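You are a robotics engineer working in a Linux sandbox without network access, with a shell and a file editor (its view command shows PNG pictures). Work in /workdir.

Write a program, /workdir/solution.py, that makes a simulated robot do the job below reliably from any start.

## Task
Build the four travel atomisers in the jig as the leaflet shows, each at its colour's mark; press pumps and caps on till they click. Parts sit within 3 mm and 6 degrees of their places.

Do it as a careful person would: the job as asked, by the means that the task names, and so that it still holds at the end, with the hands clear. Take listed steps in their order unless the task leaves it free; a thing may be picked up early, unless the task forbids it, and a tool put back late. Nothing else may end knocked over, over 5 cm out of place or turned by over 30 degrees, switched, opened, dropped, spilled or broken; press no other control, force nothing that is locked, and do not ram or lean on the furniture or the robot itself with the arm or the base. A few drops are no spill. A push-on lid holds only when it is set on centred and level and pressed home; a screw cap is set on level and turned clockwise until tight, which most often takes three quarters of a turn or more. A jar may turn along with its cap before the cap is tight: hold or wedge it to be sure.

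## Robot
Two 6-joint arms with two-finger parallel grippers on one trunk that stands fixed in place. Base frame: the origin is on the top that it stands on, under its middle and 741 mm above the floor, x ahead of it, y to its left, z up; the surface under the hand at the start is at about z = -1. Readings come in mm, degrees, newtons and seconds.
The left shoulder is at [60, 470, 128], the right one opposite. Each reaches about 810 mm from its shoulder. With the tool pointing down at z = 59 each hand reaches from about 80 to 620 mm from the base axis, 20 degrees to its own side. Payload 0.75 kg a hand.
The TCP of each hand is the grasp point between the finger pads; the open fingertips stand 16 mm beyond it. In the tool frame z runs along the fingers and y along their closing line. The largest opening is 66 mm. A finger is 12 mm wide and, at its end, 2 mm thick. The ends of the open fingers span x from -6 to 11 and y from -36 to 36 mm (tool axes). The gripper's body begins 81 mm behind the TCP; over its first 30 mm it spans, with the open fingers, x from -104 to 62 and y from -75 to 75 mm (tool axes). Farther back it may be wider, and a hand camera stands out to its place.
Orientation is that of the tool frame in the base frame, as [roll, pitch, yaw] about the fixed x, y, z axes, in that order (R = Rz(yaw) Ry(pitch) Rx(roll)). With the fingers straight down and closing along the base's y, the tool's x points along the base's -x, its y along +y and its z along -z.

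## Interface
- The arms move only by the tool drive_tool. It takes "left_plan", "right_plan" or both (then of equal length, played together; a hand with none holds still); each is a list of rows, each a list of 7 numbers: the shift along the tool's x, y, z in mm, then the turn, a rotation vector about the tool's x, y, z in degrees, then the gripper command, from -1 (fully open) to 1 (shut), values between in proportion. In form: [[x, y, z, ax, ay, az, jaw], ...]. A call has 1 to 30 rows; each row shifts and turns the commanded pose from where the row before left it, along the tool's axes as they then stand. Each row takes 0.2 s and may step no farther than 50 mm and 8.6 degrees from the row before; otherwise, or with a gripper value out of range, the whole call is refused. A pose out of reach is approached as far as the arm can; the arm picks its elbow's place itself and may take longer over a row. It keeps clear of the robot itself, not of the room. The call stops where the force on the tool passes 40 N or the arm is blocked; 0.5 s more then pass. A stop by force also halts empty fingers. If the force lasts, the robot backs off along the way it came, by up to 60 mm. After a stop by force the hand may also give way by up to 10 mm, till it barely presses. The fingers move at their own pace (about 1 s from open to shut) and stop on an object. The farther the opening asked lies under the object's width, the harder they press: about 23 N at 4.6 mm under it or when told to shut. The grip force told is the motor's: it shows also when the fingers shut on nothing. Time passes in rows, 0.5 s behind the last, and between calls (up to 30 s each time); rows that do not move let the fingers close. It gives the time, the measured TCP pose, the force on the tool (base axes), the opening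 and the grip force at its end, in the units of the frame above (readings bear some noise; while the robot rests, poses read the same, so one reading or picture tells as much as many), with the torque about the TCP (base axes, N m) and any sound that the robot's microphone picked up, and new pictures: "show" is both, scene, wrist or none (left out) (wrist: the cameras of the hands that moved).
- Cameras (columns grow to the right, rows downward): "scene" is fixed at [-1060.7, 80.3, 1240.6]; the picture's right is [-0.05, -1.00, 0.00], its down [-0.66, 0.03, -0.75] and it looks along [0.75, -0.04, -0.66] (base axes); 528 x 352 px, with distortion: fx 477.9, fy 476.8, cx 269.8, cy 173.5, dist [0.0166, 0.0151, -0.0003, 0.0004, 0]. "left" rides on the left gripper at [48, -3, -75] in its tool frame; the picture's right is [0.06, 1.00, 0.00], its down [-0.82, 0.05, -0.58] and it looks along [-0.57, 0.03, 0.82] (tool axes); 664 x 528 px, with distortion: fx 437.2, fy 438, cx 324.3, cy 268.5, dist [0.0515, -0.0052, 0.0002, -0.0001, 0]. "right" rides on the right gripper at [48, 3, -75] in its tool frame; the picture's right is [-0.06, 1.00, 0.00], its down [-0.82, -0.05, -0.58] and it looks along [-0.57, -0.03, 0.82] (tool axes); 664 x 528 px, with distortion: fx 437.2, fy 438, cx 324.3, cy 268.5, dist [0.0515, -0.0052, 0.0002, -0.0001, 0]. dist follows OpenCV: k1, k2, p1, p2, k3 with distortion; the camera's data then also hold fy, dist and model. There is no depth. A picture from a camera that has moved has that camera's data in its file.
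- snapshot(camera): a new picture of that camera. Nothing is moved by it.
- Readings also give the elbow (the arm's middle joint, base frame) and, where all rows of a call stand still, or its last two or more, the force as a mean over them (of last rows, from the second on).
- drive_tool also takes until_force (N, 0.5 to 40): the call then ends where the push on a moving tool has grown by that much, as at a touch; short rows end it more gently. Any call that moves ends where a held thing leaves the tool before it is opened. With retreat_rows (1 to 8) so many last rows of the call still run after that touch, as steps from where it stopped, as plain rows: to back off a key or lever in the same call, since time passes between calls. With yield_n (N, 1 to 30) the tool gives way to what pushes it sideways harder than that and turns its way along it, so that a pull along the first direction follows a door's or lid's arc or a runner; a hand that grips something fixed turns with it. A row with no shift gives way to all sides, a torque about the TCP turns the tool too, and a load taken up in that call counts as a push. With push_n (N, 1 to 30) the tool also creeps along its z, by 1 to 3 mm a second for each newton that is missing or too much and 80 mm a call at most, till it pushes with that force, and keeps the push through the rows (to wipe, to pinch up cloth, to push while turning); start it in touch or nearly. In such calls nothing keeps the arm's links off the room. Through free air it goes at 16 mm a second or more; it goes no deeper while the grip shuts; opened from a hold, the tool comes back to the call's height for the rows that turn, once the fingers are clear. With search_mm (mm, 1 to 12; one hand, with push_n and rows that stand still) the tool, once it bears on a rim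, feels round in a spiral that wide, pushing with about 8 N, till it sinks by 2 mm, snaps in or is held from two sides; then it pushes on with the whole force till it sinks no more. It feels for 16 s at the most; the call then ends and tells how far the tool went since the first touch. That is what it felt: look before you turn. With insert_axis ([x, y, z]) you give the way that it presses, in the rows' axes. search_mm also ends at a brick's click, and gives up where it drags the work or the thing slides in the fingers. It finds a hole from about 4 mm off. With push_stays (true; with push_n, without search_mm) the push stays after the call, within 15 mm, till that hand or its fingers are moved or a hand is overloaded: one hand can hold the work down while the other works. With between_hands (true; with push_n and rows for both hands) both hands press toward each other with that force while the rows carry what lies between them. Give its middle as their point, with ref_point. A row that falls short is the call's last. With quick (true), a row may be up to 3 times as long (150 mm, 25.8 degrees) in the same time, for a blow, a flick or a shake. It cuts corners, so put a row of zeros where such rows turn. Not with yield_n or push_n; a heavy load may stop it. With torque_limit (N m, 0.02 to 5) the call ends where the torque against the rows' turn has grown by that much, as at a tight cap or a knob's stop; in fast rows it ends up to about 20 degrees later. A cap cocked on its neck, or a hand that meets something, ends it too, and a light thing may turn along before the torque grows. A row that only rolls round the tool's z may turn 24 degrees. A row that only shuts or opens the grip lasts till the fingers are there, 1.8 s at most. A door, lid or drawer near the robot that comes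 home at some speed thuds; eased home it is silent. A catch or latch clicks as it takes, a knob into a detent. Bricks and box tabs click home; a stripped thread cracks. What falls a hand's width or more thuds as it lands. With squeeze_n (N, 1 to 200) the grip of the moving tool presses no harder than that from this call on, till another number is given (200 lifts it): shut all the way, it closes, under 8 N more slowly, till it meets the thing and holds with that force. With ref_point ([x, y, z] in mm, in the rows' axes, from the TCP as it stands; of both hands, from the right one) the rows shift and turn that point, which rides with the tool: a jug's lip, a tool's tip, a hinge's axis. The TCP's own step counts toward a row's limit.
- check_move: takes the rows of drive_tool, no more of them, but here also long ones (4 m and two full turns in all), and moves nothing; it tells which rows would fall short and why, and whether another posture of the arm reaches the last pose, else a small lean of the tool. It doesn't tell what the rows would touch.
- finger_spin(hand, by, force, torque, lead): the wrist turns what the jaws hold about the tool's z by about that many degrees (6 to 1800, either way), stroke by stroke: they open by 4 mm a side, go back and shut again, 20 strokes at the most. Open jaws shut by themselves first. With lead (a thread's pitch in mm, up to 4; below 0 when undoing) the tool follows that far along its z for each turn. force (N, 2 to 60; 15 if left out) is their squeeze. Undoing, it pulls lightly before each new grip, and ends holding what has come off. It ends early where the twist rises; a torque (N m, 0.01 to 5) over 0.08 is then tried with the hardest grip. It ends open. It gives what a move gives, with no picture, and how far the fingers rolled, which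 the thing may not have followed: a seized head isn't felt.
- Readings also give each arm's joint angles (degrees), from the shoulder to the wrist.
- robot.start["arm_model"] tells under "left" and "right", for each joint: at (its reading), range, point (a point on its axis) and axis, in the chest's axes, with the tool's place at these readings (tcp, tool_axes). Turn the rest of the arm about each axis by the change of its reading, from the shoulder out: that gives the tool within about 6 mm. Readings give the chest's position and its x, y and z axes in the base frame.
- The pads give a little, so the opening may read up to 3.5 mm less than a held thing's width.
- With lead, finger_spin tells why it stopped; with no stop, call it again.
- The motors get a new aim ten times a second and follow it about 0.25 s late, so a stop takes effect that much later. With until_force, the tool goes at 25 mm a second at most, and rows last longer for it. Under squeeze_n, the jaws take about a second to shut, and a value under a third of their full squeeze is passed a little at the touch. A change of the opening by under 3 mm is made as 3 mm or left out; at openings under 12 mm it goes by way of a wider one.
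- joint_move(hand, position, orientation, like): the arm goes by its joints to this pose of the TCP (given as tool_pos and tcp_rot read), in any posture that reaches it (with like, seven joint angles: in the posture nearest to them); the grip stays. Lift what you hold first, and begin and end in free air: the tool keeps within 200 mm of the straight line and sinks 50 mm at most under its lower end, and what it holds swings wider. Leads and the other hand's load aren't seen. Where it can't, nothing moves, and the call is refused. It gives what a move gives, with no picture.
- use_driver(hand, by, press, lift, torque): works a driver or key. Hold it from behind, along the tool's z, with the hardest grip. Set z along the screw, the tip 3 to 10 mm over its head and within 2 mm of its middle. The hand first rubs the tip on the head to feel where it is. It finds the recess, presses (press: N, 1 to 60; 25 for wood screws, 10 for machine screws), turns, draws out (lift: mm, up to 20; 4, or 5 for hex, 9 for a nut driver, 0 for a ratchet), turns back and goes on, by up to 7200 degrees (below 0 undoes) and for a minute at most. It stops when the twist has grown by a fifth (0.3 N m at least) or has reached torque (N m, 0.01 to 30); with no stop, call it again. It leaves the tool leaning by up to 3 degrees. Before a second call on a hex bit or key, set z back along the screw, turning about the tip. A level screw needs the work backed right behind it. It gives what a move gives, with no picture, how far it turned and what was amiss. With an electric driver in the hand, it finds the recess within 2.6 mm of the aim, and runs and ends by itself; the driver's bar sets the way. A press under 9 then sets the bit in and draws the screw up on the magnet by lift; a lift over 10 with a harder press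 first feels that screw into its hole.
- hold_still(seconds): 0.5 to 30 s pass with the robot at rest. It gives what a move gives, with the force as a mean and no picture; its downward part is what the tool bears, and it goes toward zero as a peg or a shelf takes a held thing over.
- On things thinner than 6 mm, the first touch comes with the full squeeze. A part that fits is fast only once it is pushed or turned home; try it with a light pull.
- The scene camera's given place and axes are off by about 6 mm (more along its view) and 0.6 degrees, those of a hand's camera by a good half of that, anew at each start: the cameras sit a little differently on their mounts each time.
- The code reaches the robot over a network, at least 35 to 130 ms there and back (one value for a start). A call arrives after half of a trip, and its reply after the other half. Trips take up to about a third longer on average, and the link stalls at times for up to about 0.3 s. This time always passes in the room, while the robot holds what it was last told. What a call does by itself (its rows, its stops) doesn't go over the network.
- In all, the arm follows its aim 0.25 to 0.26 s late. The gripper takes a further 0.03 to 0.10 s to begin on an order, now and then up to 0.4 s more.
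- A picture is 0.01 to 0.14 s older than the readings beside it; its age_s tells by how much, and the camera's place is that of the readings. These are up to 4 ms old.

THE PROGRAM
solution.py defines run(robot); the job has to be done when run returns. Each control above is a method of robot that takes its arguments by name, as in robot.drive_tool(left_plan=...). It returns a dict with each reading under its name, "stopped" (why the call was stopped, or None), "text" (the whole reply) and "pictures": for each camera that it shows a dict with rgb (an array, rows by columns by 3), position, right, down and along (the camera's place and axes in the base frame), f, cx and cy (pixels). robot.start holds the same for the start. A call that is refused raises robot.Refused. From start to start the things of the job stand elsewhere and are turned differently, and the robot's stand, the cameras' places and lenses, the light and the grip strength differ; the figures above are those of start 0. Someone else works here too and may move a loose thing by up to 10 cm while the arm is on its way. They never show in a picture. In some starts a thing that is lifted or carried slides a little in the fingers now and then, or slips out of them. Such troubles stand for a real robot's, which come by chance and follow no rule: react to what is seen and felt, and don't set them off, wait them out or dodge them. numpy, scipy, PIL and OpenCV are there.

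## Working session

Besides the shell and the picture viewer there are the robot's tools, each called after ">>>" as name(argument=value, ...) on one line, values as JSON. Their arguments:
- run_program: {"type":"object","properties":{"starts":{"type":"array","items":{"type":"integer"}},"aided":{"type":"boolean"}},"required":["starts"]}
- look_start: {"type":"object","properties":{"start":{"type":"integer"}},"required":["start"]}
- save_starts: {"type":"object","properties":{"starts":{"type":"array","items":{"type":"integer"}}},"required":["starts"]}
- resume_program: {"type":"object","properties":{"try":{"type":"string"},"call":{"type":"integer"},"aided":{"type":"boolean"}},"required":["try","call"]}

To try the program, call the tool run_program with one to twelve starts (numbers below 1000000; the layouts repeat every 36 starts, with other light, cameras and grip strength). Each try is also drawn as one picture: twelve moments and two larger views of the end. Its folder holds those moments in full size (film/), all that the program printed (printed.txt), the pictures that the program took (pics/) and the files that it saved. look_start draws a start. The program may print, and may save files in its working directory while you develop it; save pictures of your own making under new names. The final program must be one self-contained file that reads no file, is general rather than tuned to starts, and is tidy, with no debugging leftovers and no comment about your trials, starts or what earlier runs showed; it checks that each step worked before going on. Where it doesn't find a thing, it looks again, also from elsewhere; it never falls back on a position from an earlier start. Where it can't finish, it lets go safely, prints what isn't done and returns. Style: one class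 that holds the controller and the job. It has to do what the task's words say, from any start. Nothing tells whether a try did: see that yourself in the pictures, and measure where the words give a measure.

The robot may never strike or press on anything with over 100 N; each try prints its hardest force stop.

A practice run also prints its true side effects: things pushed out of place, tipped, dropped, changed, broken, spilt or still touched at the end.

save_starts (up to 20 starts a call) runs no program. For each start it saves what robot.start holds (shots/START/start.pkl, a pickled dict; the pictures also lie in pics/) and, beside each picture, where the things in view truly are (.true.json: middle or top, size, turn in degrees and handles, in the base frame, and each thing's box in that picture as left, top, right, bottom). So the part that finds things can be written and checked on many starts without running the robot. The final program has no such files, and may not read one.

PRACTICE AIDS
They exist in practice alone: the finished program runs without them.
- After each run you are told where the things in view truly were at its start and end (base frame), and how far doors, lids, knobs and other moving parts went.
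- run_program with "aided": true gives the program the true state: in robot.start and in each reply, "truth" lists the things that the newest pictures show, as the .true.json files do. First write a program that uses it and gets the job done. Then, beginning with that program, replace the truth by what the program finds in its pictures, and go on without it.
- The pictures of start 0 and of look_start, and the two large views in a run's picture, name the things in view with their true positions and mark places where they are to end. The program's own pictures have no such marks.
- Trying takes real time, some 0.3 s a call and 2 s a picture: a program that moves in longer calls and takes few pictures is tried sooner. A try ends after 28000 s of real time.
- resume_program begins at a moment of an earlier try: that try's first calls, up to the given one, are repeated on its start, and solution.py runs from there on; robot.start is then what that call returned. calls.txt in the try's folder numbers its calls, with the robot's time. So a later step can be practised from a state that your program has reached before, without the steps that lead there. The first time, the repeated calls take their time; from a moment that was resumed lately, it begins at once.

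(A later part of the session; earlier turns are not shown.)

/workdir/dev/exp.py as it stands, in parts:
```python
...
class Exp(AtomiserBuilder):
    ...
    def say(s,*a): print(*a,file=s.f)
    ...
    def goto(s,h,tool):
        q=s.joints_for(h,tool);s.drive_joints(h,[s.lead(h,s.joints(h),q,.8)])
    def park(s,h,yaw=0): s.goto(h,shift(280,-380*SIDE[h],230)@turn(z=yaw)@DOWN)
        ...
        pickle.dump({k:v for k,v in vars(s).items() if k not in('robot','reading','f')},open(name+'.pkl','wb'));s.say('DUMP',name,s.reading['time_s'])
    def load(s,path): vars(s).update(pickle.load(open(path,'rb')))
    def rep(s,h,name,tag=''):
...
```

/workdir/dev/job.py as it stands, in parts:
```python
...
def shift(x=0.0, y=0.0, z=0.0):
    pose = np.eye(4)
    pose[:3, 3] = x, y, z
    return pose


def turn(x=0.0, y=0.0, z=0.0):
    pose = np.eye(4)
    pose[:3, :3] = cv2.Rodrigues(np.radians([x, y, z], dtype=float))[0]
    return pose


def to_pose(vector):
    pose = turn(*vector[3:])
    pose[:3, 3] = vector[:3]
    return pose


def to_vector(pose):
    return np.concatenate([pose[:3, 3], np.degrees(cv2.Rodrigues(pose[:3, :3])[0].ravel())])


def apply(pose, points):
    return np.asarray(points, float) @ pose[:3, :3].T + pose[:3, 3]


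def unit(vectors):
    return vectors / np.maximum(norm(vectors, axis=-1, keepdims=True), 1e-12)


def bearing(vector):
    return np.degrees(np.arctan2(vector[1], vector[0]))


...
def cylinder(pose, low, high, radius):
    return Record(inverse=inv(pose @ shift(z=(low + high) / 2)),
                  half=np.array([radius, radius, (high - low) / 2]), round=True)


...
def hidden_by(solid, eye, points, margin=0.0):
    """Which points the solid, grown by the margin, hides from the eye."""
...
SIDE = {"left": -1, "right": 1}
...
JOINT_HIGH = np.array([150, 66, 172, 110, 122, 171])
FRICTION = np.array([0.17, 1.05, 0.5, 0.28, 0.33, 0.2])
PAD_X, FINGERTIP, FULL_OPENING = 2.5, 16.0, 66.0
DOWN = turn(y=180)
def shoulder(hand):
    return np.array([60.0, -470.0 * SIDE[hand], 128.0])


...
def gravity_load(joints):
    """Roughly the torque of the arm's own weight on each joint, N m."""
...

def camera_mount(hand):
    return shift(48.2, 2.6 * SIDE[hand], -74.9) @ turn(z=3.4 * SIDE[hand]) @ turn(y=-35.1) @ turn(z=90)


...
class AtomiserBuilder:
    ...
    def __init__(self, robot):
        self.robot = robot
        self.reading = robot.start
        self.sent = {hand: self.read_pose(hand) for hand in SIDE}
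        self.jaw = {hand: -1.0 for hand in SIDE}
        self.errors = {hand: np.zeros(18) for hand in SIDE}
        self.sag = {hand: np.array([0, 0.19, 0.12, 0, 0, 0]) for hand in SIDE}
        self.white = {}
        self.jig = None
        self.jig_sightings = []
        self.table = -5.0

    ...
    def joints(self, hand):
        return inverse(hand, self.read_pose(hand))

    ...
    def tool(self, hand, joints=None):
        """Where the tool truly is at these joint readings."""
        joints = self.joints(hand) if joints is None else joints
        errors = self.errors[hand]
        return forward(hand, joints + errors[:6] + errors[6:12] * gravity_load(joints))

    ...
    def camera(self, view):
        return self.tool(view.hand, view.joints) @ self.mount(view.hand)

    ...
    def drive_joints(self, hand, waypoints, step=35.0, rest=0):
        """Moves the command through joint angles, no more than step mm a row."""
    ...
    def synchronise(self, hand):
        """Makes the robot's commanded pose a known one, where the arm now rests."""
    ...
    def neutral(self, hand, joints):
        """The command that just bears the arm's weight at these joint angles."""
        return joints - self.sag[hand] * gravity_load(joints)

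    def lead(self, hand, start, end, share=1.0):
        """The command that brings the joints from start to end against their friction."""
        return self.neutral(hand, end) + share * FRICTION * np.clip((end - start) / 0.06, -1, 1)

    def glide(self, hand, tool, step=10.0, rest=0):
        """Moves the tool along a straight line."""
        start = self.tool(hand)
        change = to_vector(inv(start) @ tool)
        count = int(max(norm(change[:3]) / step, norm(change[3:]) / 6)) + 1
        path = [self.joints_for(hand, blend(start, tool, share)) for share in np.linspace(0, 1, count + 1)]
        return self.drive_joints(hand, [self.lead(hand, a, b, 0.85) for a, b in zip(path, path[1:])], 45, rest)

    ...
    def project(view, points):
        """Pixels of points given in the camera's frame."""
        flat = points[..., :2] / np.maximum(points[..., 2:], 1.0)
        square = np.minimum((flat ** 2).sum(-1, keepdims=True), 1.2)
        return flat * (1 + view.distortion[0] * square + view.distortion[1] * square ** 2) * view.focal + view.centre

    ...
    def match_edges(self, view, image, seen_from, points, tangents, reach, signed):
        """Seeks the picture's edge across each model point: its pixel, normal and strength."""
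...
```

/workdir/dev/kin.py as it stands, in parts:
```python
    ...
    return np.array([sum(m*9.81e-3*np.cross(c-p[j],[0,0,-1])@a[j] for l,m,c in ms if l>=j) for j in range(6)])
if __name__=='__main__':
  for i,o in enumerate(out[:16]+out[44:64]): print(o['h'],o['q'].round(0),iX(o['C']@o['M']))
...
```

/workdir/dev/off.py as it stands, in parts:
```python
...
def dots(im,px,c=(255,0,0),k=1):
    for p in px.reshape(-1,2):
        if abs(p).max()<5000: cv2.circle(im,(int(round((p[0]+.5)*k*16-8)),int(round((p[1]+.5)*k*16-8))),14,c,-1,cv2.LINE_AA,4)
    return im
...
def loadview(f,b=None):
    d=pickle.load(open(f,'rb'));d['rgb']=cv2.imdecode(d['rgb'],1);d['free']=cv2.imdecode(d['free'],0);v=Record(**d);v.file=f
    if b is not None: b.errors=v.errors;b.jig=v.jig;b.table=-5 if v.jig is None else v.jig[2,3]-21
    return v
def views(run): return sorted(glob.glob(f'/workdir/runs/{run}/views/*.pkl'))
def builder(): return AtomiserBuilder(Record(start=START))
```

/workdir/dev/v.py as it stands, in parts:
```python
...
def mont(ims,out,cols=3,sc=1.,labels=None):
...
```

View /workdir/dev/a.png

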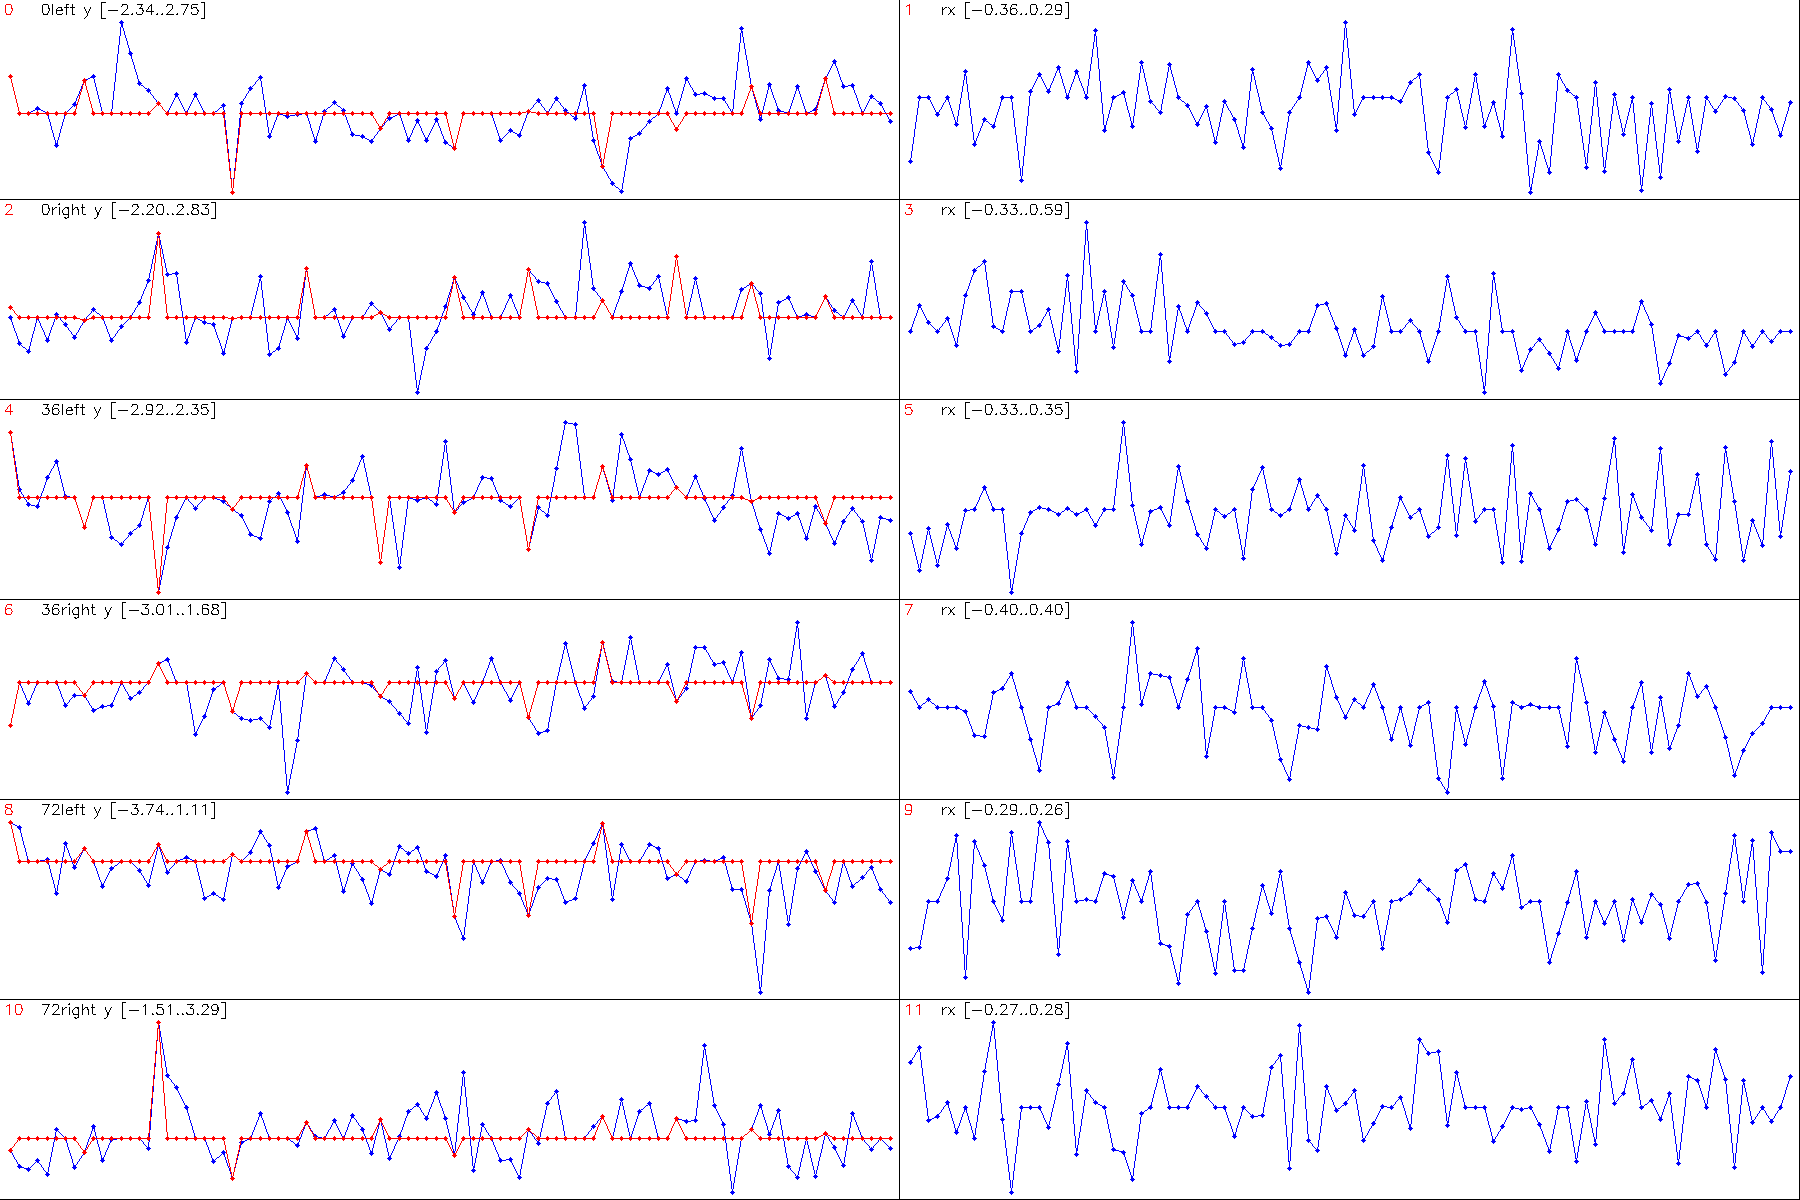

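```bash
cd /workdir/dev && python3 - <<'E'
s=open('job.py').read()
s=s.replace("FRICTION = np.array([0.17, 1.05, 0.5, 0.28, 0.33, 0.2])\n","")
s=s.replace('''def camera_mount(hand):''','''def sag(joints):
    """How far the soft joints rest from their command under the arm's weight."""
    return np.array([0, 0.28, 0, 0, -0.08, 0]) + np.array([0, 0.15, 0.115, 0.9, 0.57, 0]) * gravity_load(joints)


def friction(joints):
    """How far a moving joint trails its command."""
    load = np.abs(gravity_load(joints))
    return np.array([0.18, 0.57, 0.14, 0.17, 0.27, 0.17]) + np.array([0, 0.085, 0.1, 0, 0, 0]) * load


def camera_mount(hand):''')
s=s.replace("        self.sag = {hand: np.array([0, 0.19, 0.12, 0, 0, 0]) for hand in SIDE}\n","        self.drift = {hand: np.zeros(6) for hand in SIDE}\n")
s=s.replace("return joints - self.sag[hand] * gravity_load(joints)","return joints - sag(joints) - self.drift[hand]")
s=s.replace("share * FRICTION * np.clip((end - start) / 0.06, -1, 1)","share * friction(end) * np.clip((end - start) / 0.04, -1, 1)")
open('job.py','w').write(s)
s=open('exp.py').read()
s=s.replace("    def load(s,path): vars(s).update(pickle.load(open(path,'rb')))","    def load(s,path): vars(s).update(pickle.load(open(path,'rb')));s.table=s.jig[2,3]-21")
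s+='''
    def jac(s,h,point):
        q=s.joints(h);now=apply(s.tool(h),point);return q,now,np.stack([(apply(s.tool(h,q+.1*d),point)-now)/.1 for d in np.eye(6)],1)
    def nudge(s,h,dq,lean=0,gain=.4,stuck=.07,step=35):
        q=s.joints(h);w=np.sign(dq);c=s.neutral(h,q+dq)+friction(q)*np.where(dq==0,lean,w)
        s.drive_joints(h,[c],step);q2=s.joints(h);mv=q2-q;moved=abs(mv)>[.06,.1,.15,.12,.15,.2]
        seen=q2-c-sag(q2)+np.sign(mv)*friction(q2)
        s.drift[h]=np.where(moved,s.drift[h]+gain*(seen-s.drift[h]),s.drift[h]-w*stuck*np.array([.5,1,1,1,1,1]))
    def align(s,h,point,goal,tol=.4,n=25,cols=(0,4),**kw):
        cols=list(cols)
        for it in range(n):
            q,now,J=s.jac(h,point);e=(goal-now-J[:,1]*(goal-now)[2]/J[2,1])[:2]
            if norm(e)<tol and it>0: return it
            dq=np.zeros(6);dq[cols]=np.linalg.solve(J[:2,cols],e);dq[abs(dq)*norm(J[:2],axis=0)<tol*.7]=0
            s.nudge(h,dq,np.array([0,.6,0,0,0,0]),**kw)
        return n
    def sink(s,h,point,z,**kw):
        q,now,J=s.jac(h,point);s.nudge(h,np.eye(6)[1]*(z-now[2])/J[2,1],**kw)
'''
open('exp.py','w').write(s)
E
cd .. && cat > solution.py <<'E'
import sys; sys.path.insert(0,'/workdir/dev')
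from exp import *
def run(robot):
    s=Exp(robot);mode=int(os.getcwd().split('start')[-1])//36;rng=np.random.default_rng(1);h='left'
    for k in SIDE: s.synchronise(k);s.park(k)
    kw=[dict(cols=(0,4)),dict(cols=(3,4)),dict(cols=(0,4),gain=.15,stuck=.04)][mode]
    for k in range(20):
        p=np.array([250,rng.uniform(0,150),125]);tilt=rng.uniform(15,32);Y=turn(z=bearing(p-shoulder(h)));P=shift(*p)@Y@shift(z=60)@turn(y=-tilt)@DOWN;pt=apply(inv(P),p)
        s.goto(h,shift(z=25)@P);s.glide(h,shift(z=4)@P,6);E=lambda:(apply(s.tool(h),pt)-p)@Y[:3,:3];a=E()
        n=s.align(h,pt,p,**kw);b=E();s.sink(h,pt,p[2],step=[35,1.5][k%2]);c=E();s.sink(h,pt,p[2]-5);s.say(n,a,b,c,E(),s.drift[h])
E
```

```text
(no output)
```

>>> run_program(starts=[0,36,72], aided=true)

```text
start 0: the program ran to its end; ended at 219 s after 227 calls; force stops 0; side effects: none; picture: runs/017_start0/film.png
truly, at the start (base frame, mm): pink shell middle [370.0, 182.0, 28.0], turned -75.0 degrees; glass vial middle [373.0, 422.0, 39.0], turned -97.0 degrees; gold shell middle [274.0, 24.0, 28.0], turned 26.0 degrees; glass vial middle [367.0, 374.0, 39.0], turned -97.0 degrees; teal shell middle [31.0, 163.0, 28.0], turned -152.0 degrees; glass vial middle [361.0, 326.0, 39.0], turned -97.0 degrees; purple shell middle [122.0, 101.0, 28.0], turned -63.0 degrees; glass vial middle [356.0, 279.0, 39.0], turned -97.0 degrees; spray pump middle [199.0, -144.0, 44.0], turned -59.0 degrees; pink cap middle [66.0, -256.0, 12.0], turned -15.0 degrees; spray pump middle [224.0, -186.0, 44.0], turned -59.0 degrees; gold cap middle [422.0, -279.0, 12.0], turned -151.0 degrees; spray pump middle [248.0, -227.0, 44.0], turned -59.0 degrees; teal cap middle [343.0, 24.0, 12.0],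 turned -49.0 degrees; spray pump middle [273.0, -268.0, 44.0], turned -59.0 degrees; purple cap middle [311.0, 86.0, 12.0], turned -4.0 degrees
truly, at the end (base frame, mm): pink shell middle [370.0, 182.0, 28.0], turned -75.0 degrees; glass vial middle [373.0, 422.0, 39.0], turned -97.0 degrees; gold shell middle [274.0, 24.0, 28.0], turned 26.0 degrees; glass vial middle [367.0, 374.0, 39.0], turned -97.0 degrees; teal shell middle [31.0, 163.0, 28.0], turned -152.0 degrees; glass vial middle [361.0, 326.0, 39.0], turned -97.0 degrees; purple shell middle [122.0, 101.0, 28.0], turned -63.0 degrees; glass vial middle [356.0, 279.0, 39.0], turned -97.0 degrees; spray pump middle [199.0, -144.0, 44.0], turned -59.0 degrees; pink cap middle [66.0, -256.0, 12.0], turned -15.0 degrees; spray pump middle [224.0, -186.0, 44.0], turned -59.0 degrees; gold cap middle [422.0, -279.0, 12.0], turned -151.0 degrees; spray pump middle [248.0, -227.0, 44.0], turned -59.0 degrees; teal cap middle [343.0, 24.0, 12.0], turned -49.0 degrees; spray pump middle [273.0, -268.0, 44.0], turned -59.0 degrees; purple cap middle [311.0, 86.0, 12.0], turned -4.0 degrees

start 36: the program ran to its end; ended at 179 s after 189 calls; force stops 0; side effects: none; picture: runs/017_start36/film.png
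truly, at the start (base frame, mm): pink shell middle [370.0, 182.0, 28.0], turned -75.0 degrees; glass vial middle [373.0, 422.0, 39.0], turned -97.0 degrees; glass vial middle [367.0, 374.0, 39.0], turned -97.0 degrees; teal shell middle [30.0, 163.0, 28.0], turned -152.0 degrees; glass vial middle [361.0, 327.0, 39.0], turned -97.0 degrees; purple shell middle [122.0, 102.0, 28.0], turned -63.0 degrees; glass vial middle [355.0, 279.0, 39.0], turned -97.0 degrees; spray pump middle [199.0, -144.0, 44.0], turned -59.0 degrees; pink cap middle [66.0, -256.0, 12.0], turned -15.0 degrees; spray pump middle [224.0, -185.0, 44.0], turned -59.0 degrees; gold cap middle [422.0, -279.0, 12.0], turned -151.0 degrees; spray pump middle [248.0, -227.0, 44.0], turned -59.0 degrees; teal cap middle [343.0, 24.0, 12.0], turned -49.0 degrees; spray pump middle [273.0, -268.0, 44.0], turned -59.0 degrees; purple cap middle [311.0, 86.0, 12.0], turned -4.0 degrees; vial holder middle [364.0, 350.0, 13.0], turned -97.0 degrees
truly, at the end (base frame, mm): pink shell middle [370.0, 182.0, 28.0], turned -75.0 degrees; glass vial middle [373.0, 422.0, 39.0], turned -97.0 degrees; gold shell middle [274.0, 24.0, 28.0], turned 26.0 degrees; glass vial middle [367.0, 374.0, 39.0], turned -97.0 degrees; teal shell middle [30.0, 163.0, 28.0], turned -152.0 degrees; glass vial middle [361.0, 327.0, 39.0], turned -97.0 degrees; purple shell middle [122.0, 102.0, 28.0], turned -63.0 degrees; glass vial middle [355.0, 279.0, 39.0], turned -97.0 degrees; spray pump middle [199.0, -144.0, 44.0], turned -59.0 degrees; pink cap middle [66.0, -256.0, 12.0], turned -15.0 degrees; spray pump middle [224.0, -185.0, 44.0], turned -59.0 degrees; gold cap middle [422.0, -279.0, 12.0], turned -151.0 degrees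; spray pump middle [248.0, -227.0, 44.0], turned -59.0 degrees; teal cap middle [343.0, 24.0, 12.0], turned -49.0 degrees; spray pump middle [273.0, -268.0, 44.0], turned -59.0 degrees; purple cap middle [311.0, 86.0, 12.0], turned -4.0 degrees

start 72: the program ran to its end; ended at 215 s after 239 calls; force stops 0; side effects: none; picture: runs/017_start72/film.png
truly, at the start (base frame, mm): pink shell middle [370.0, 182.0, 28.0], turned -75.0 degrees; glass vial middle [373.0, 422.0, 39.0], turned -97.0 degrees; gold shell middle [274.0, 24.0, 28.0], turned 26.0 degrees; glass vial middle [367.0, 374.0, 39.0], turned -97.0 degrees; teal shell middle [31.0, 163.0, 28.0], turned -152.0 degrees; glass vial middle [361.0, 326.0, 39.0], turned -97.0 degrees; purple shell middle [122.0, 101.0, 28.0], turned -63.0 degrees; glass vial middle [356.0, 279.0, 39.0], turned -97.0 degrees; spray pump middle [199.0, -144.0, 44.0], turned -59.0 degrees; pink cap middle [66.0, -256.0, 12.0], turned -15.0 degrees; spray pump middle [224.0, -186.0, 44.0], turned -59.0 degrees; gold cap middle [422.0, -279.0, 12.0], turned -151.0 degrees; spray pump middle [248.0, -227.0, 44.0], turned -59.0 degrees; teal cap middle [343.0, 24.0, 12.0], turned -49.0 degrees; spray pump middle [273.0, -268.0, 44.0], turned -59.0 degrees; purple cap middle [311.0, 86.0, 12.0], turned -4.0 degrees
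truly, at the end (base frame, mm): pink shell middle [370.0, 182.0, 28.0], turned -75.0 degrees; glass vial middle [373.0, 422.0, 39.0], turned -97.0 degrees; gold shell middle [274.0, 24.0, 28.0], turned 26.0 degrees; glass vial middle [367.0, 374.0, 39.0], turned -97.0 degrees; teal shell middle [31.0, 163.0, 28.0], turned -152.0 degrees; glass vial middle [361.0, 326.0, 39.0], turned -97.0 degrees; purple shell middle [122.0, 101.0, 28.0], turned -63.0 degrees; glass vial middle [356.0, 279.0, 39.0], turned -97.0 degrees; spray pump middle [199.0, -144.0, 44.0], turned -59.0 degrees; pink cap middle [66.0, -256.0, 12.0], turned -15.0 degrees; spray pump middle [224.0, -186.0, 44.0], turned -59.0 degrees; gold cap middle [422.0, -279.0, 12.0], turned -151.0 degrees; spray pump middle [248.0, -227.0, 44.0], turned -59.0 degrees; teal cap middle [343.0, 24.0, 12.0], turned -49.0 degrees; spray pump middle [273.0, -268.0, 44.0], turned -59.0 degrees; purple cap middle [311.0, 86.0, 12.0], turned -4.0 degrees
```

```bash
cd /workdir && for s in 0 36 72; do cut -c1-90 runs/017_start$s/log.txt; echo; done
```

```text
4 [ 0.26  0.24  5.4 ] [-0.06 -0.26  4.7 ] [-0.1  -0.83 -0.1 ] [-0.16 -0.9  -4.99] [-0.03  
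14 [ 1.65 -0.07  6.6 ] [ 0.17  0.26  6.6 ] [-0.88 -0.17 -0.79] [-0.94 -0.44 -5.88] [-0.03 
9 [-1.02  1.02  4.8 ] [ 0.16 -0.03  5.21] [-0.36  0.21  0.21] [-0.55  0.21 -4.88] [ 0.02  
8 [ 0.38  1.19  5.3 ] [-0.27  0.25  5.1 ] [ 0.77 -0.11  0.71] [ 0.87 -0.26 -4.98] [ 0.07  
3 [ 0.33 -0.37  6.  ] [-0.28  0.2   5.2 ] [ 0.26  0.52  0.3 ] [ 0.64  0.4  -5.29] [ 0.21  
6 [ 1.19  0.22  5.5 ] [ 0.23  0.09  5.  ] [ 0.91  0.24  0.4 ] [ 0.88 -0.06 -5.18] [ 0.12  
3 [ 0.2  -0.51  6.3 ] [ 0.21 -0.11  5.5 ] [ 1.1  -0.64  0.1 ] [ 0.72 -0.32 -4.29] [ 0.11  
2 [ 0.19  0.34  4.4 ] [-0.01  0.12  3.3 ] [-1.19 -0.35  1.2 ] [-1.17 -0.5  -5.08] [-0.08  
3 [ 0.43 -1.2   7.3 ] [ 0.04 -0.32  7.2 ] [ 0.01 -0.13  0.1 ] [ 0.37  0.55 -2.69] [ 0.01  
2 [ 1.12  0.28  6.3 ] [-0.29 -0.26  5.6 ] [ 0.26 -0.18 -0.29] [-0.23  0.22 -6.17] [-0.06  
24 [ 0.18 -0.47  6.7 ] [ 0.03 -0.22  5.51] [-0.29 -0.36  1.01] [-0.05 -0.86 -3.88] [ 0.13 
11 [ 0.22  2.11  6.2 ] [ 0.06 -0.26  6.  ] [ 0.66 -0.02 -0.7 ] [ 0.66  1.2  -4.69] [-0.08 
3 [ 0.75  0.51  6.2 ] [-0.31  0.11  5.9 ] [-1.09  0.27 -0.28] [-1.33  0.78 -6.35] [-0.19  
8 [ 1.04 -1.32  8.1 ] [ 0.1   0.15  8.3 ] [ 0.89 -0.19 -0.09] [ 1.67  0.31 -4.19] [-0.04  
5 [ 0.68  0.07  7.2 ] [-0.04 -0.28  7.  ] [-0.54 -0.08  1.3 ] [-0.6  -0.31 -5.08] [-0.05  
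2 [ 0.9  -0.61  5.8 ] [-0.34 -0.    5.1 ] [ 0.56  0.52  0.5 ] [ 0.25  0.71 -4.89] [ 0.02  
10 [ 0.56  0.13  6.3 ] [-0.37 -0.13  5.8 ] [-0.36  0.13  0.2 ] [-0.7  -0.   -5.59] [-0.03 
4 [ 1.04 -0.16  6.5 ] [ 0.16 -0.29  6.5 ] [ 1.22  0.7   2.8 ] [ 1.45  0.44 -3.99] [-0.17 -
20 [-2.02 -1.02  5.5 ] [-0.    0.02  7.3 ] [ 0.77 -0.47  0.4 ] [ 1.37 -0.25 -4.5 ] [ 0.1  
2 [ 1.51  0.56  6.3 ] [-0.16  0.27  6.1 ] [ 1.05  0.4  -0.5 ] [ 0.69  0.24 -6.28] [ 0.03  

3 [ 0.82 -0.74  4.8 ] [ 0.17  0.15  4.3 ] [ 1.76  0.53  2.1 ] [ 1.23  0.46 -5.98] [-0.01 -
5 [-0.54 -1.09  4.5 ] [ 0.18 -0.29  3.9 ] [ 0.22  1.16  2.31] [ 0.21 -0.63 -2.9 ] [ 0.12  
8 [-1.42  1.36  4.5 ] [-0.08 -0.09  4.8 ] [-0.54  0.51  1.8 ] [-1.28  0.46 -4.08] [-0.08 -
4 [ 0.04  0.61  3.5 ] [-0.11 -0.3   2.9 ] [ 0.18 -0.19 -1.2 ] [ 0.25 -0.18 -6.39] [-0.08 -
8 [ 1.8  -1.07  6.9 ] [-0.01 -0.07  6.4 ] [ 0.41  0.03  2.3 ] [ 0.57 -0.01 -5.67] [-0.1  -
7 [ 0.43  0.42  5.8 ] [ 0.03  0.07  6.2 ] [ 0.04  0.37  0.11] [ 0.18  0.53 -4.57] [-0.2   
2 [ 0.52  0.11  5.7 ] [-0.31 -0.05  5.  ] [ 0.75  0.08  2.9 ] [ 0.59 -0.38 -4.8 ] [-0.1  -
2 [ 0.81 -1.23  6.6 ] [-0.19 -0.26  6.  ] [ 0.77 -0.15 -0.9 ] [ 0.95 -0.3  -5.78] [ 0.    
1 [ 0.2  -0.05  6.8 ] [ 0.   -0.01  6.5 ] [ 0.01 -0.09 -0.6 ] [ 0.24 -0.06 -3.19] [ 0.    
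6 [ 0.6   0.24  5.5 ] [ 0.32 -0.    5.8 ] [-0.08 -0.02 -1.39] [ 0.02 -0.34 -6.18] [ 0.    
16 [ 1.45 -0.51  6.9 ] [-0.3  -0.03  8.2 ] [ 0.09 -0.96  0.51] [ 0.06 -0.93 -4.36] [ 0.04 
4 [ 0.45 -0.35  8.2 ] [-0.21 -0.22  8.5 ] [ 0.68 -0.07  2.7 ] [ 0.73 -0.29 -2.39] [ 0.04 -
2 [ 0.81  0.66  5.5 ] [-0.34  0.03  5.4 ] [ 0.44  0.66 -0.49] [ 0.62  0.24 -5.08] [ 0.03 -
4 [ 0.53  0.21  6.7 ] [ 0.07  0.16  8.  ] [ 1.23  0.18  1.7 ] [ 1.42  0.23 -4.38] [ 0.03 -
5 [ 1.51 -0.58  5.9 ] [-0.11  0.2   5.  ] [ 1.26  0.16  0.8 ] [ 1.42  0.22 -5.08] [ 0.13 -
7 [-0.47  0.53  4.5 ] [ 0.07 -0.14  4.9 ] [ 2.26 -0.01 -0.8 ] [ 2.21 -0.41 -5.39] [ 0.11  
5 [ 0.15  0.26  4.3 ] [-0.12  0.3   4.1 ] [-0.12  0.16 -2.19] [-0.28  0.2  -5.88] [-0.09  
2 [-1.45 -0.11  4.6 ] [-0.02 -0.2   4.7 ] [ 0.93 -0.34  1.3 ] [ 0.08 -0.07 -3.99] [-0.19  
2 [-0.15 -0.08  4.  ] [ 0.19 -0.05  3.3 ] [-0.29 -1.11 -1.69] [-0.55 -1.14 -4.08] [ 0.02  
12 [-2.37  0.65  5.1 ] [-0.05  0.24  3.4 ] [ 0.66  0.34  2.  ] [ 0.42  0.45 -2.8 ] [ 0.02 

5 [ 0.75 -0.25  5.9 ] [-0.1  -0.35  6.5 ] [ 0.37 -0.15  0.61] [ 1.04 -0.45 -4.48] [-0.04 -
11 [ 0.4   0.72  4.1 ] [-0.04 -0.24  3.2 ] [ 0.04 -0.44 -0.8 ] [-0.28 -0.46 -5.49] [-0.02 
11 [-1.94  0.7   4.6 ] [-0.09  0.22  5.  ] [-0.3   0.16 -1.19] [ 0.91  0.16 -3.09] [-0.06 
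9 [-1.23  0.67  4.7 ] [-0.01  0.32  4.81] [-0.88  0.25 -1.09] [-0.88 -0.02 -4.38] [-0.12  
4 [-0.44  0.54  4.4 ] [ 0.22  0.09  3.4 ] [ 0.53  0.01  0.3 ] [-0.08  0.02 -5.1 ] [-0.14  
6 [ 0.46  0.2   5.3 ] [-0.22 -0.25  4.3 ] [-0.46 -0.57  0.31] [-0.16 -0.77 -4.78] [-0.13  
15 [ 0.54 -0.28  5.2 ] [-0.34 -0.03  5.  ] [ 0.93  0.07  1.9 ] [ 0.74 -0.17 -3.49] [-0.13 
25 [-0.55  0.26  5.1 ] [ 1.26  1.08  5.6 ] [ 1.26  1.01  0.  ] [ 2.13  0.94 -4.6 ] [-0.15 
12 [ 0.28 -0.29  4.8 ] [-0.29  0.21  4.4 ] [-0.01  0.3  -0.7 ] [ 1.07  0.01 -3.8 ] [-0.11 
25 [-1.71 -0.12  4.1 ] [ 0.56 -0.11  3.  ] [ 0.14 -0.11  0.1 ] [ 0.12  0.01 -5.19] [-0.11 
1 [ 0.68  0.6   5.5 ] [-0.37 -0.14  4.9 ] [-1.36 -0.22 -0.19] [-0.07 -0.4  -4.19] [-0.1  -
2 [ 0.88  0.25  4.5 ] [ 0.09 -0.03  4.  ] [ 0.15 -0.2  -0.3 ] [-0.28 -0.28 -5.88] [-0.1  -
2 [ 0.66  0.89  4.6 ] [-0.03 -0.24  4.  ] [-0.06 -0.   -0.19] [-0.27 -0.47 -4.18] [-0.07 -
1 [ 0.42 -0.79  3.8 ] [-0.33 -0.17  3.4 ] [-0.93 -0.36 -1.2 ] [-0.74 -0.27 -5.49] [-0.07 -
1 [-0.33 -0.2   5.9 ] [ 0.18 -0.27  5.2 ] [ 0.39 -0.58  0.4 ] [ 0.63 -0.35 -5.49] [-0.07  
1 [-0.12 -0.32  4.8 ] [-0.35  0.12  4.3 ] [-0.14  0.39  0.7 ] [-0.23  0.12 -3.69] [-0.16 -
1 [ 0.33 -0.02  3.4 ] [ 0.11  0.21  2.9 ] [ 0.41  0.29 -0.4 ] [ 0.37  0.1  -6.19] [-0.16  
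16 [-1.34 -0.33  5.3 ] [ 0.24 -0.11  5.71] [ 0.02 -0.26 -0.49] [-0.05 -0.5  -5.78] [-0.16 
5 [-0.19 -0.21  6.1 ] [ 0.36  0.09  6.1 ] [ 0.15 -0.19  2.  ] [ 0.59 -1.13 -5.99] [-0.06  
2 [ 0.45  0.06  5.8 ] [-0.34  0.    5.2 ] [ 0.57 -0.01 -0.5 ] [ 1.01 -0.04 -3.2 ] [-0.06  
```

```bash
cd /workdir/dev && cat > dims.py <<'E'
from off import *
from scipy.optimize import least_squares
b=builder()
def bundle(items,secs,rims,out,zc,Rr=115,zmin=-1):
    """items: (view, camera pose, object id), poses dict"""
    its,poses=items;secs=np.array(secs,float);rims=np.array(rims,float);ids=list(poses);n=len(secs);m=len(rims)
    x=np.r_[secs[:,2],rims.ravel(),np.zeros(5*len(ids)+3*len(its))];x0=x.copy()
    sig=np.r_[np.full(n,.5),np.full(2*m,.7),np.tile([3,3,3,1,1],len(ids)),np.full(3*len(its),.25)]
    def S(x,i):
        v,C,k=its[i];o=n+2*m;j=ids.index(k);return shift(*x[o+5*len(ids)+3*i:][:3])@inv(C)@poses[k]@to_pose(np.r_[x[o+5*j:][:5],0])
    def pts(x,G): 
        g,a,z=G.T;g=g.astype(int);r=np.r_[x[:n],x[n+1:n+2*m:2]][g];zz=np.where(g<n,z,np.r_[np.zeros(n),x[n:n+2*m:2]][g]);return np.c_[r*np.cos(a),r*np.sin(a),zz]
    for reach in(5,4,3,2,2,2):
        M=[]
        for i,(v,C,k) in enumerate(its):
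            s=S(x,i);eye=inv(s)[:3,3];G=[]
            for g,(lo,hi,_) in enumerate(secs):
                if norm(eye[:2])>1.5*x[g]:
                    for sd in(-1,1):G+=[(g,np.radians(bearing(eye))+sd*np.arccos(x[g]/norm(eye[:2])),z) for z in np.arange(lo+2,hi-1.5,1.)]
            for g in range(m):G+=[(g+n,a,0) for a in np.arange(0,6.28,.1)]
            G=np.array(G);P=pts(x,G);ok=~np.any([hidden_by(cylinder(np.eye(4),*c),eye,P+.9*unit(eye-P),-.5) for c in secs],0)&(P[:,2]>zmin);G=G[ok];P=P[ok]
            T=np.where(G[:,:1]<n,[0,0,1],np.c_[-np.sin(G[:,1]),np.cos(G[:,1]),0*G[:,1]])
            px,nr,st=b.match_edges(v,cv2.GaussianBlur(v.rgb.astype(np.float32),(0,0),.8),s,P,T,reach,False);M.append((G,px,nr,np.sqrt(np.clip((st-5)/20,0,1))))
        res=lambda x:[((b.project(its[i][0],apply(S(x,i),pts(x,G)))-px)*nr).sum(1) for i,(G,px,nr,w) in enumerate(M)]
        W=[q[3]/np.sqrt(1+(3*r/reach)**2) for q,r in zip(M,res(x))]
        x=least_squares(lambda x:np.r_[np.concatenate([r*w for r,w in zip(res(x),W)])/2,(x-x0)/sig],x,max_nfev=3).x
    g=np.concatenate([q[0][:,0] for q in M]);r=np.concatenate(res(x));w=np.concatenate([q[3] for q in M])
    for k in range(n+m):
        if (g==k).any():print(k,(x[k:k+1] if k<n else x[n+2*(k-n):][:2]),'agree %.2f'%((abs(r)<1)&(w>.3))[g==k].mean(),(g==k).sum())
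    for j,k in enumerate(ids):print(k,to_vector(poses[k]@to_pose(np.r_[x[n+2*m+5*j:][:5],0])))
    print(x[n+2*m+5*len(ids):].reshape(-1,3).T)
    for i,(v,C,k) in enumerate(its):
        p=b.project(v,apply(S(x,i),[0,0,zc]));sc=460/(2*Rr)
        A=np.array([[-sc,0,190+sc*p[0]],[0,-sc,230+sc*p[1]]]);im=cv2.warpAffine(v.rgb,A,(380,460),flags=cv2.INTER_CUBIC)
        out.append(dots(im,b.project(v,apply(S(x,i),pts(x,M[i][0][::2])))@A[:,:2].T+A[:,2]))
if __name__=='__main__':
    V=[loadview(f,b) for f in views('010_start0')];U=[loadview(f,b) for f in views('013_start0')];print([u.tag for u in U]);ims=[]
    I=lambda L,k:[(v,b.camera(v),k) for v in L]
    bundle((I(V[5:10],0)+I(U[:2],1),{0:shift(120.3,100.5,-.6),1:shift(368.4,179,-1.4)}),[(0,50,13),(50,58,10.7)],[(.4,12.8),(49.5,12.9),(50,10.7),(57.6,10.6),(57.2,9)],ims,37,140)
    bundle((I(V[:5],0)+I([u for u in U if u.tag in('pre vial','at vial')],0),{0:shift(353.8,275.9,3.7)}),[(0,62,8.5),(62,70,6)],[(54,8.5),(59,8.5),(61,8.5),(70,6),(70,3.8),(62,3.8),(62,6)],ims,52,zmin=30)
    bundle((I(V[10:15],0),{0:shift(195,-145.3,4.6)}),[(54,64,9),(64,78,5.5)],[(54,9),(63.2,9),(64,8),(64,5.5),(77.3,5.4),(78,4.8)],ims,66,60)
    mont(ims[:7]+ims[8:10]+ims[12:19],'a.png',5)
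E
python3 dims.py
```

```text
['pre shell', 'at shell', 'held shell', 'held shell', 'held shell', 'after shell', 'pre vial', 'at vial', 'held vial', 'held vial', 'held vial', 'in vial', 'after vial']
0 [ 12.86] agree 1.00 564
1 [ 10.75] agree 0.78 60
2 [  0.88  12.89] agree 0.96 211
3 [ 49.64  12.88] agree 0.66 320
4 [ 50.05  10.73] agree 0.83 239
5 [ 57.35  10.2 ] agree 0.52 441
6 [ 56.83   8.95] agree 0.75 173
0 [120.35 100.59  -0.07  -0.21   0.13   0.  ]
1 [367.99 179.42  -1.03  -0.06  -0.04  -0.  ]
[[ 0.04 -0.12 -0.01 -0.02  0.03  0.13 -0.13]
 [-0.14  0.3  -0.08 -0.14  0.06 -0.11  0.11]
 [-0.01  0.05 -0.03 -0.09  0.07 -0.01  0.01]]
0 [ 8.46] agree 0.83 420
1 [ 6.12] agree 0.61 70
2 [ 54.38   8.66] agree 0.82 261
3 [ 59.38   8.71] agree 0.75 306
4 [ 60.38   8.64] agree 0.64 333
5 [ 70.05   6.24] agree 0.82 441
6 [ 69.29   3.91] agree 0.72 441
8 [ 62.5    6.31] agree 0.80 285
0 [354.09 275.97   3.39  -0.02  -0.     0.  ]
[[ 0.18 -0.03 -0.08 -0.    0.02 -0.14 -0.05]
 [-0.13 -0.04 -0.06 -0.2  -0.07  0.04  0.37]
 [-0.02 -0.02 -0.03 -0.02  0.01 -0.    0.02]]
0 [ 9.09] agree 0.81 70
1 [ 5.39] agree 0.99 110
2 [ 54.04   8.91] agree 0.53 169
3 [ 62.46   8.71] agree 0.57 204
4 [ 64.15   8.24] agree 0.87 258
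5 [ 64.45   5.45] agree 0.92 187
6 [ 77.34   5.44] agree 0.77 315
7 [ 78.06   5.07] agree 0.61 315
0 [ 194.37 -145.71    4.63   -0.39    0.67    0.  ]
[[-0.01  0.01  0.19  0.21 -0.13]
 [-0.01 -0.15 -0.06  0.2   0.03]
 [-0.04 -0.04  0.04  0.05 -0.  ]]
```

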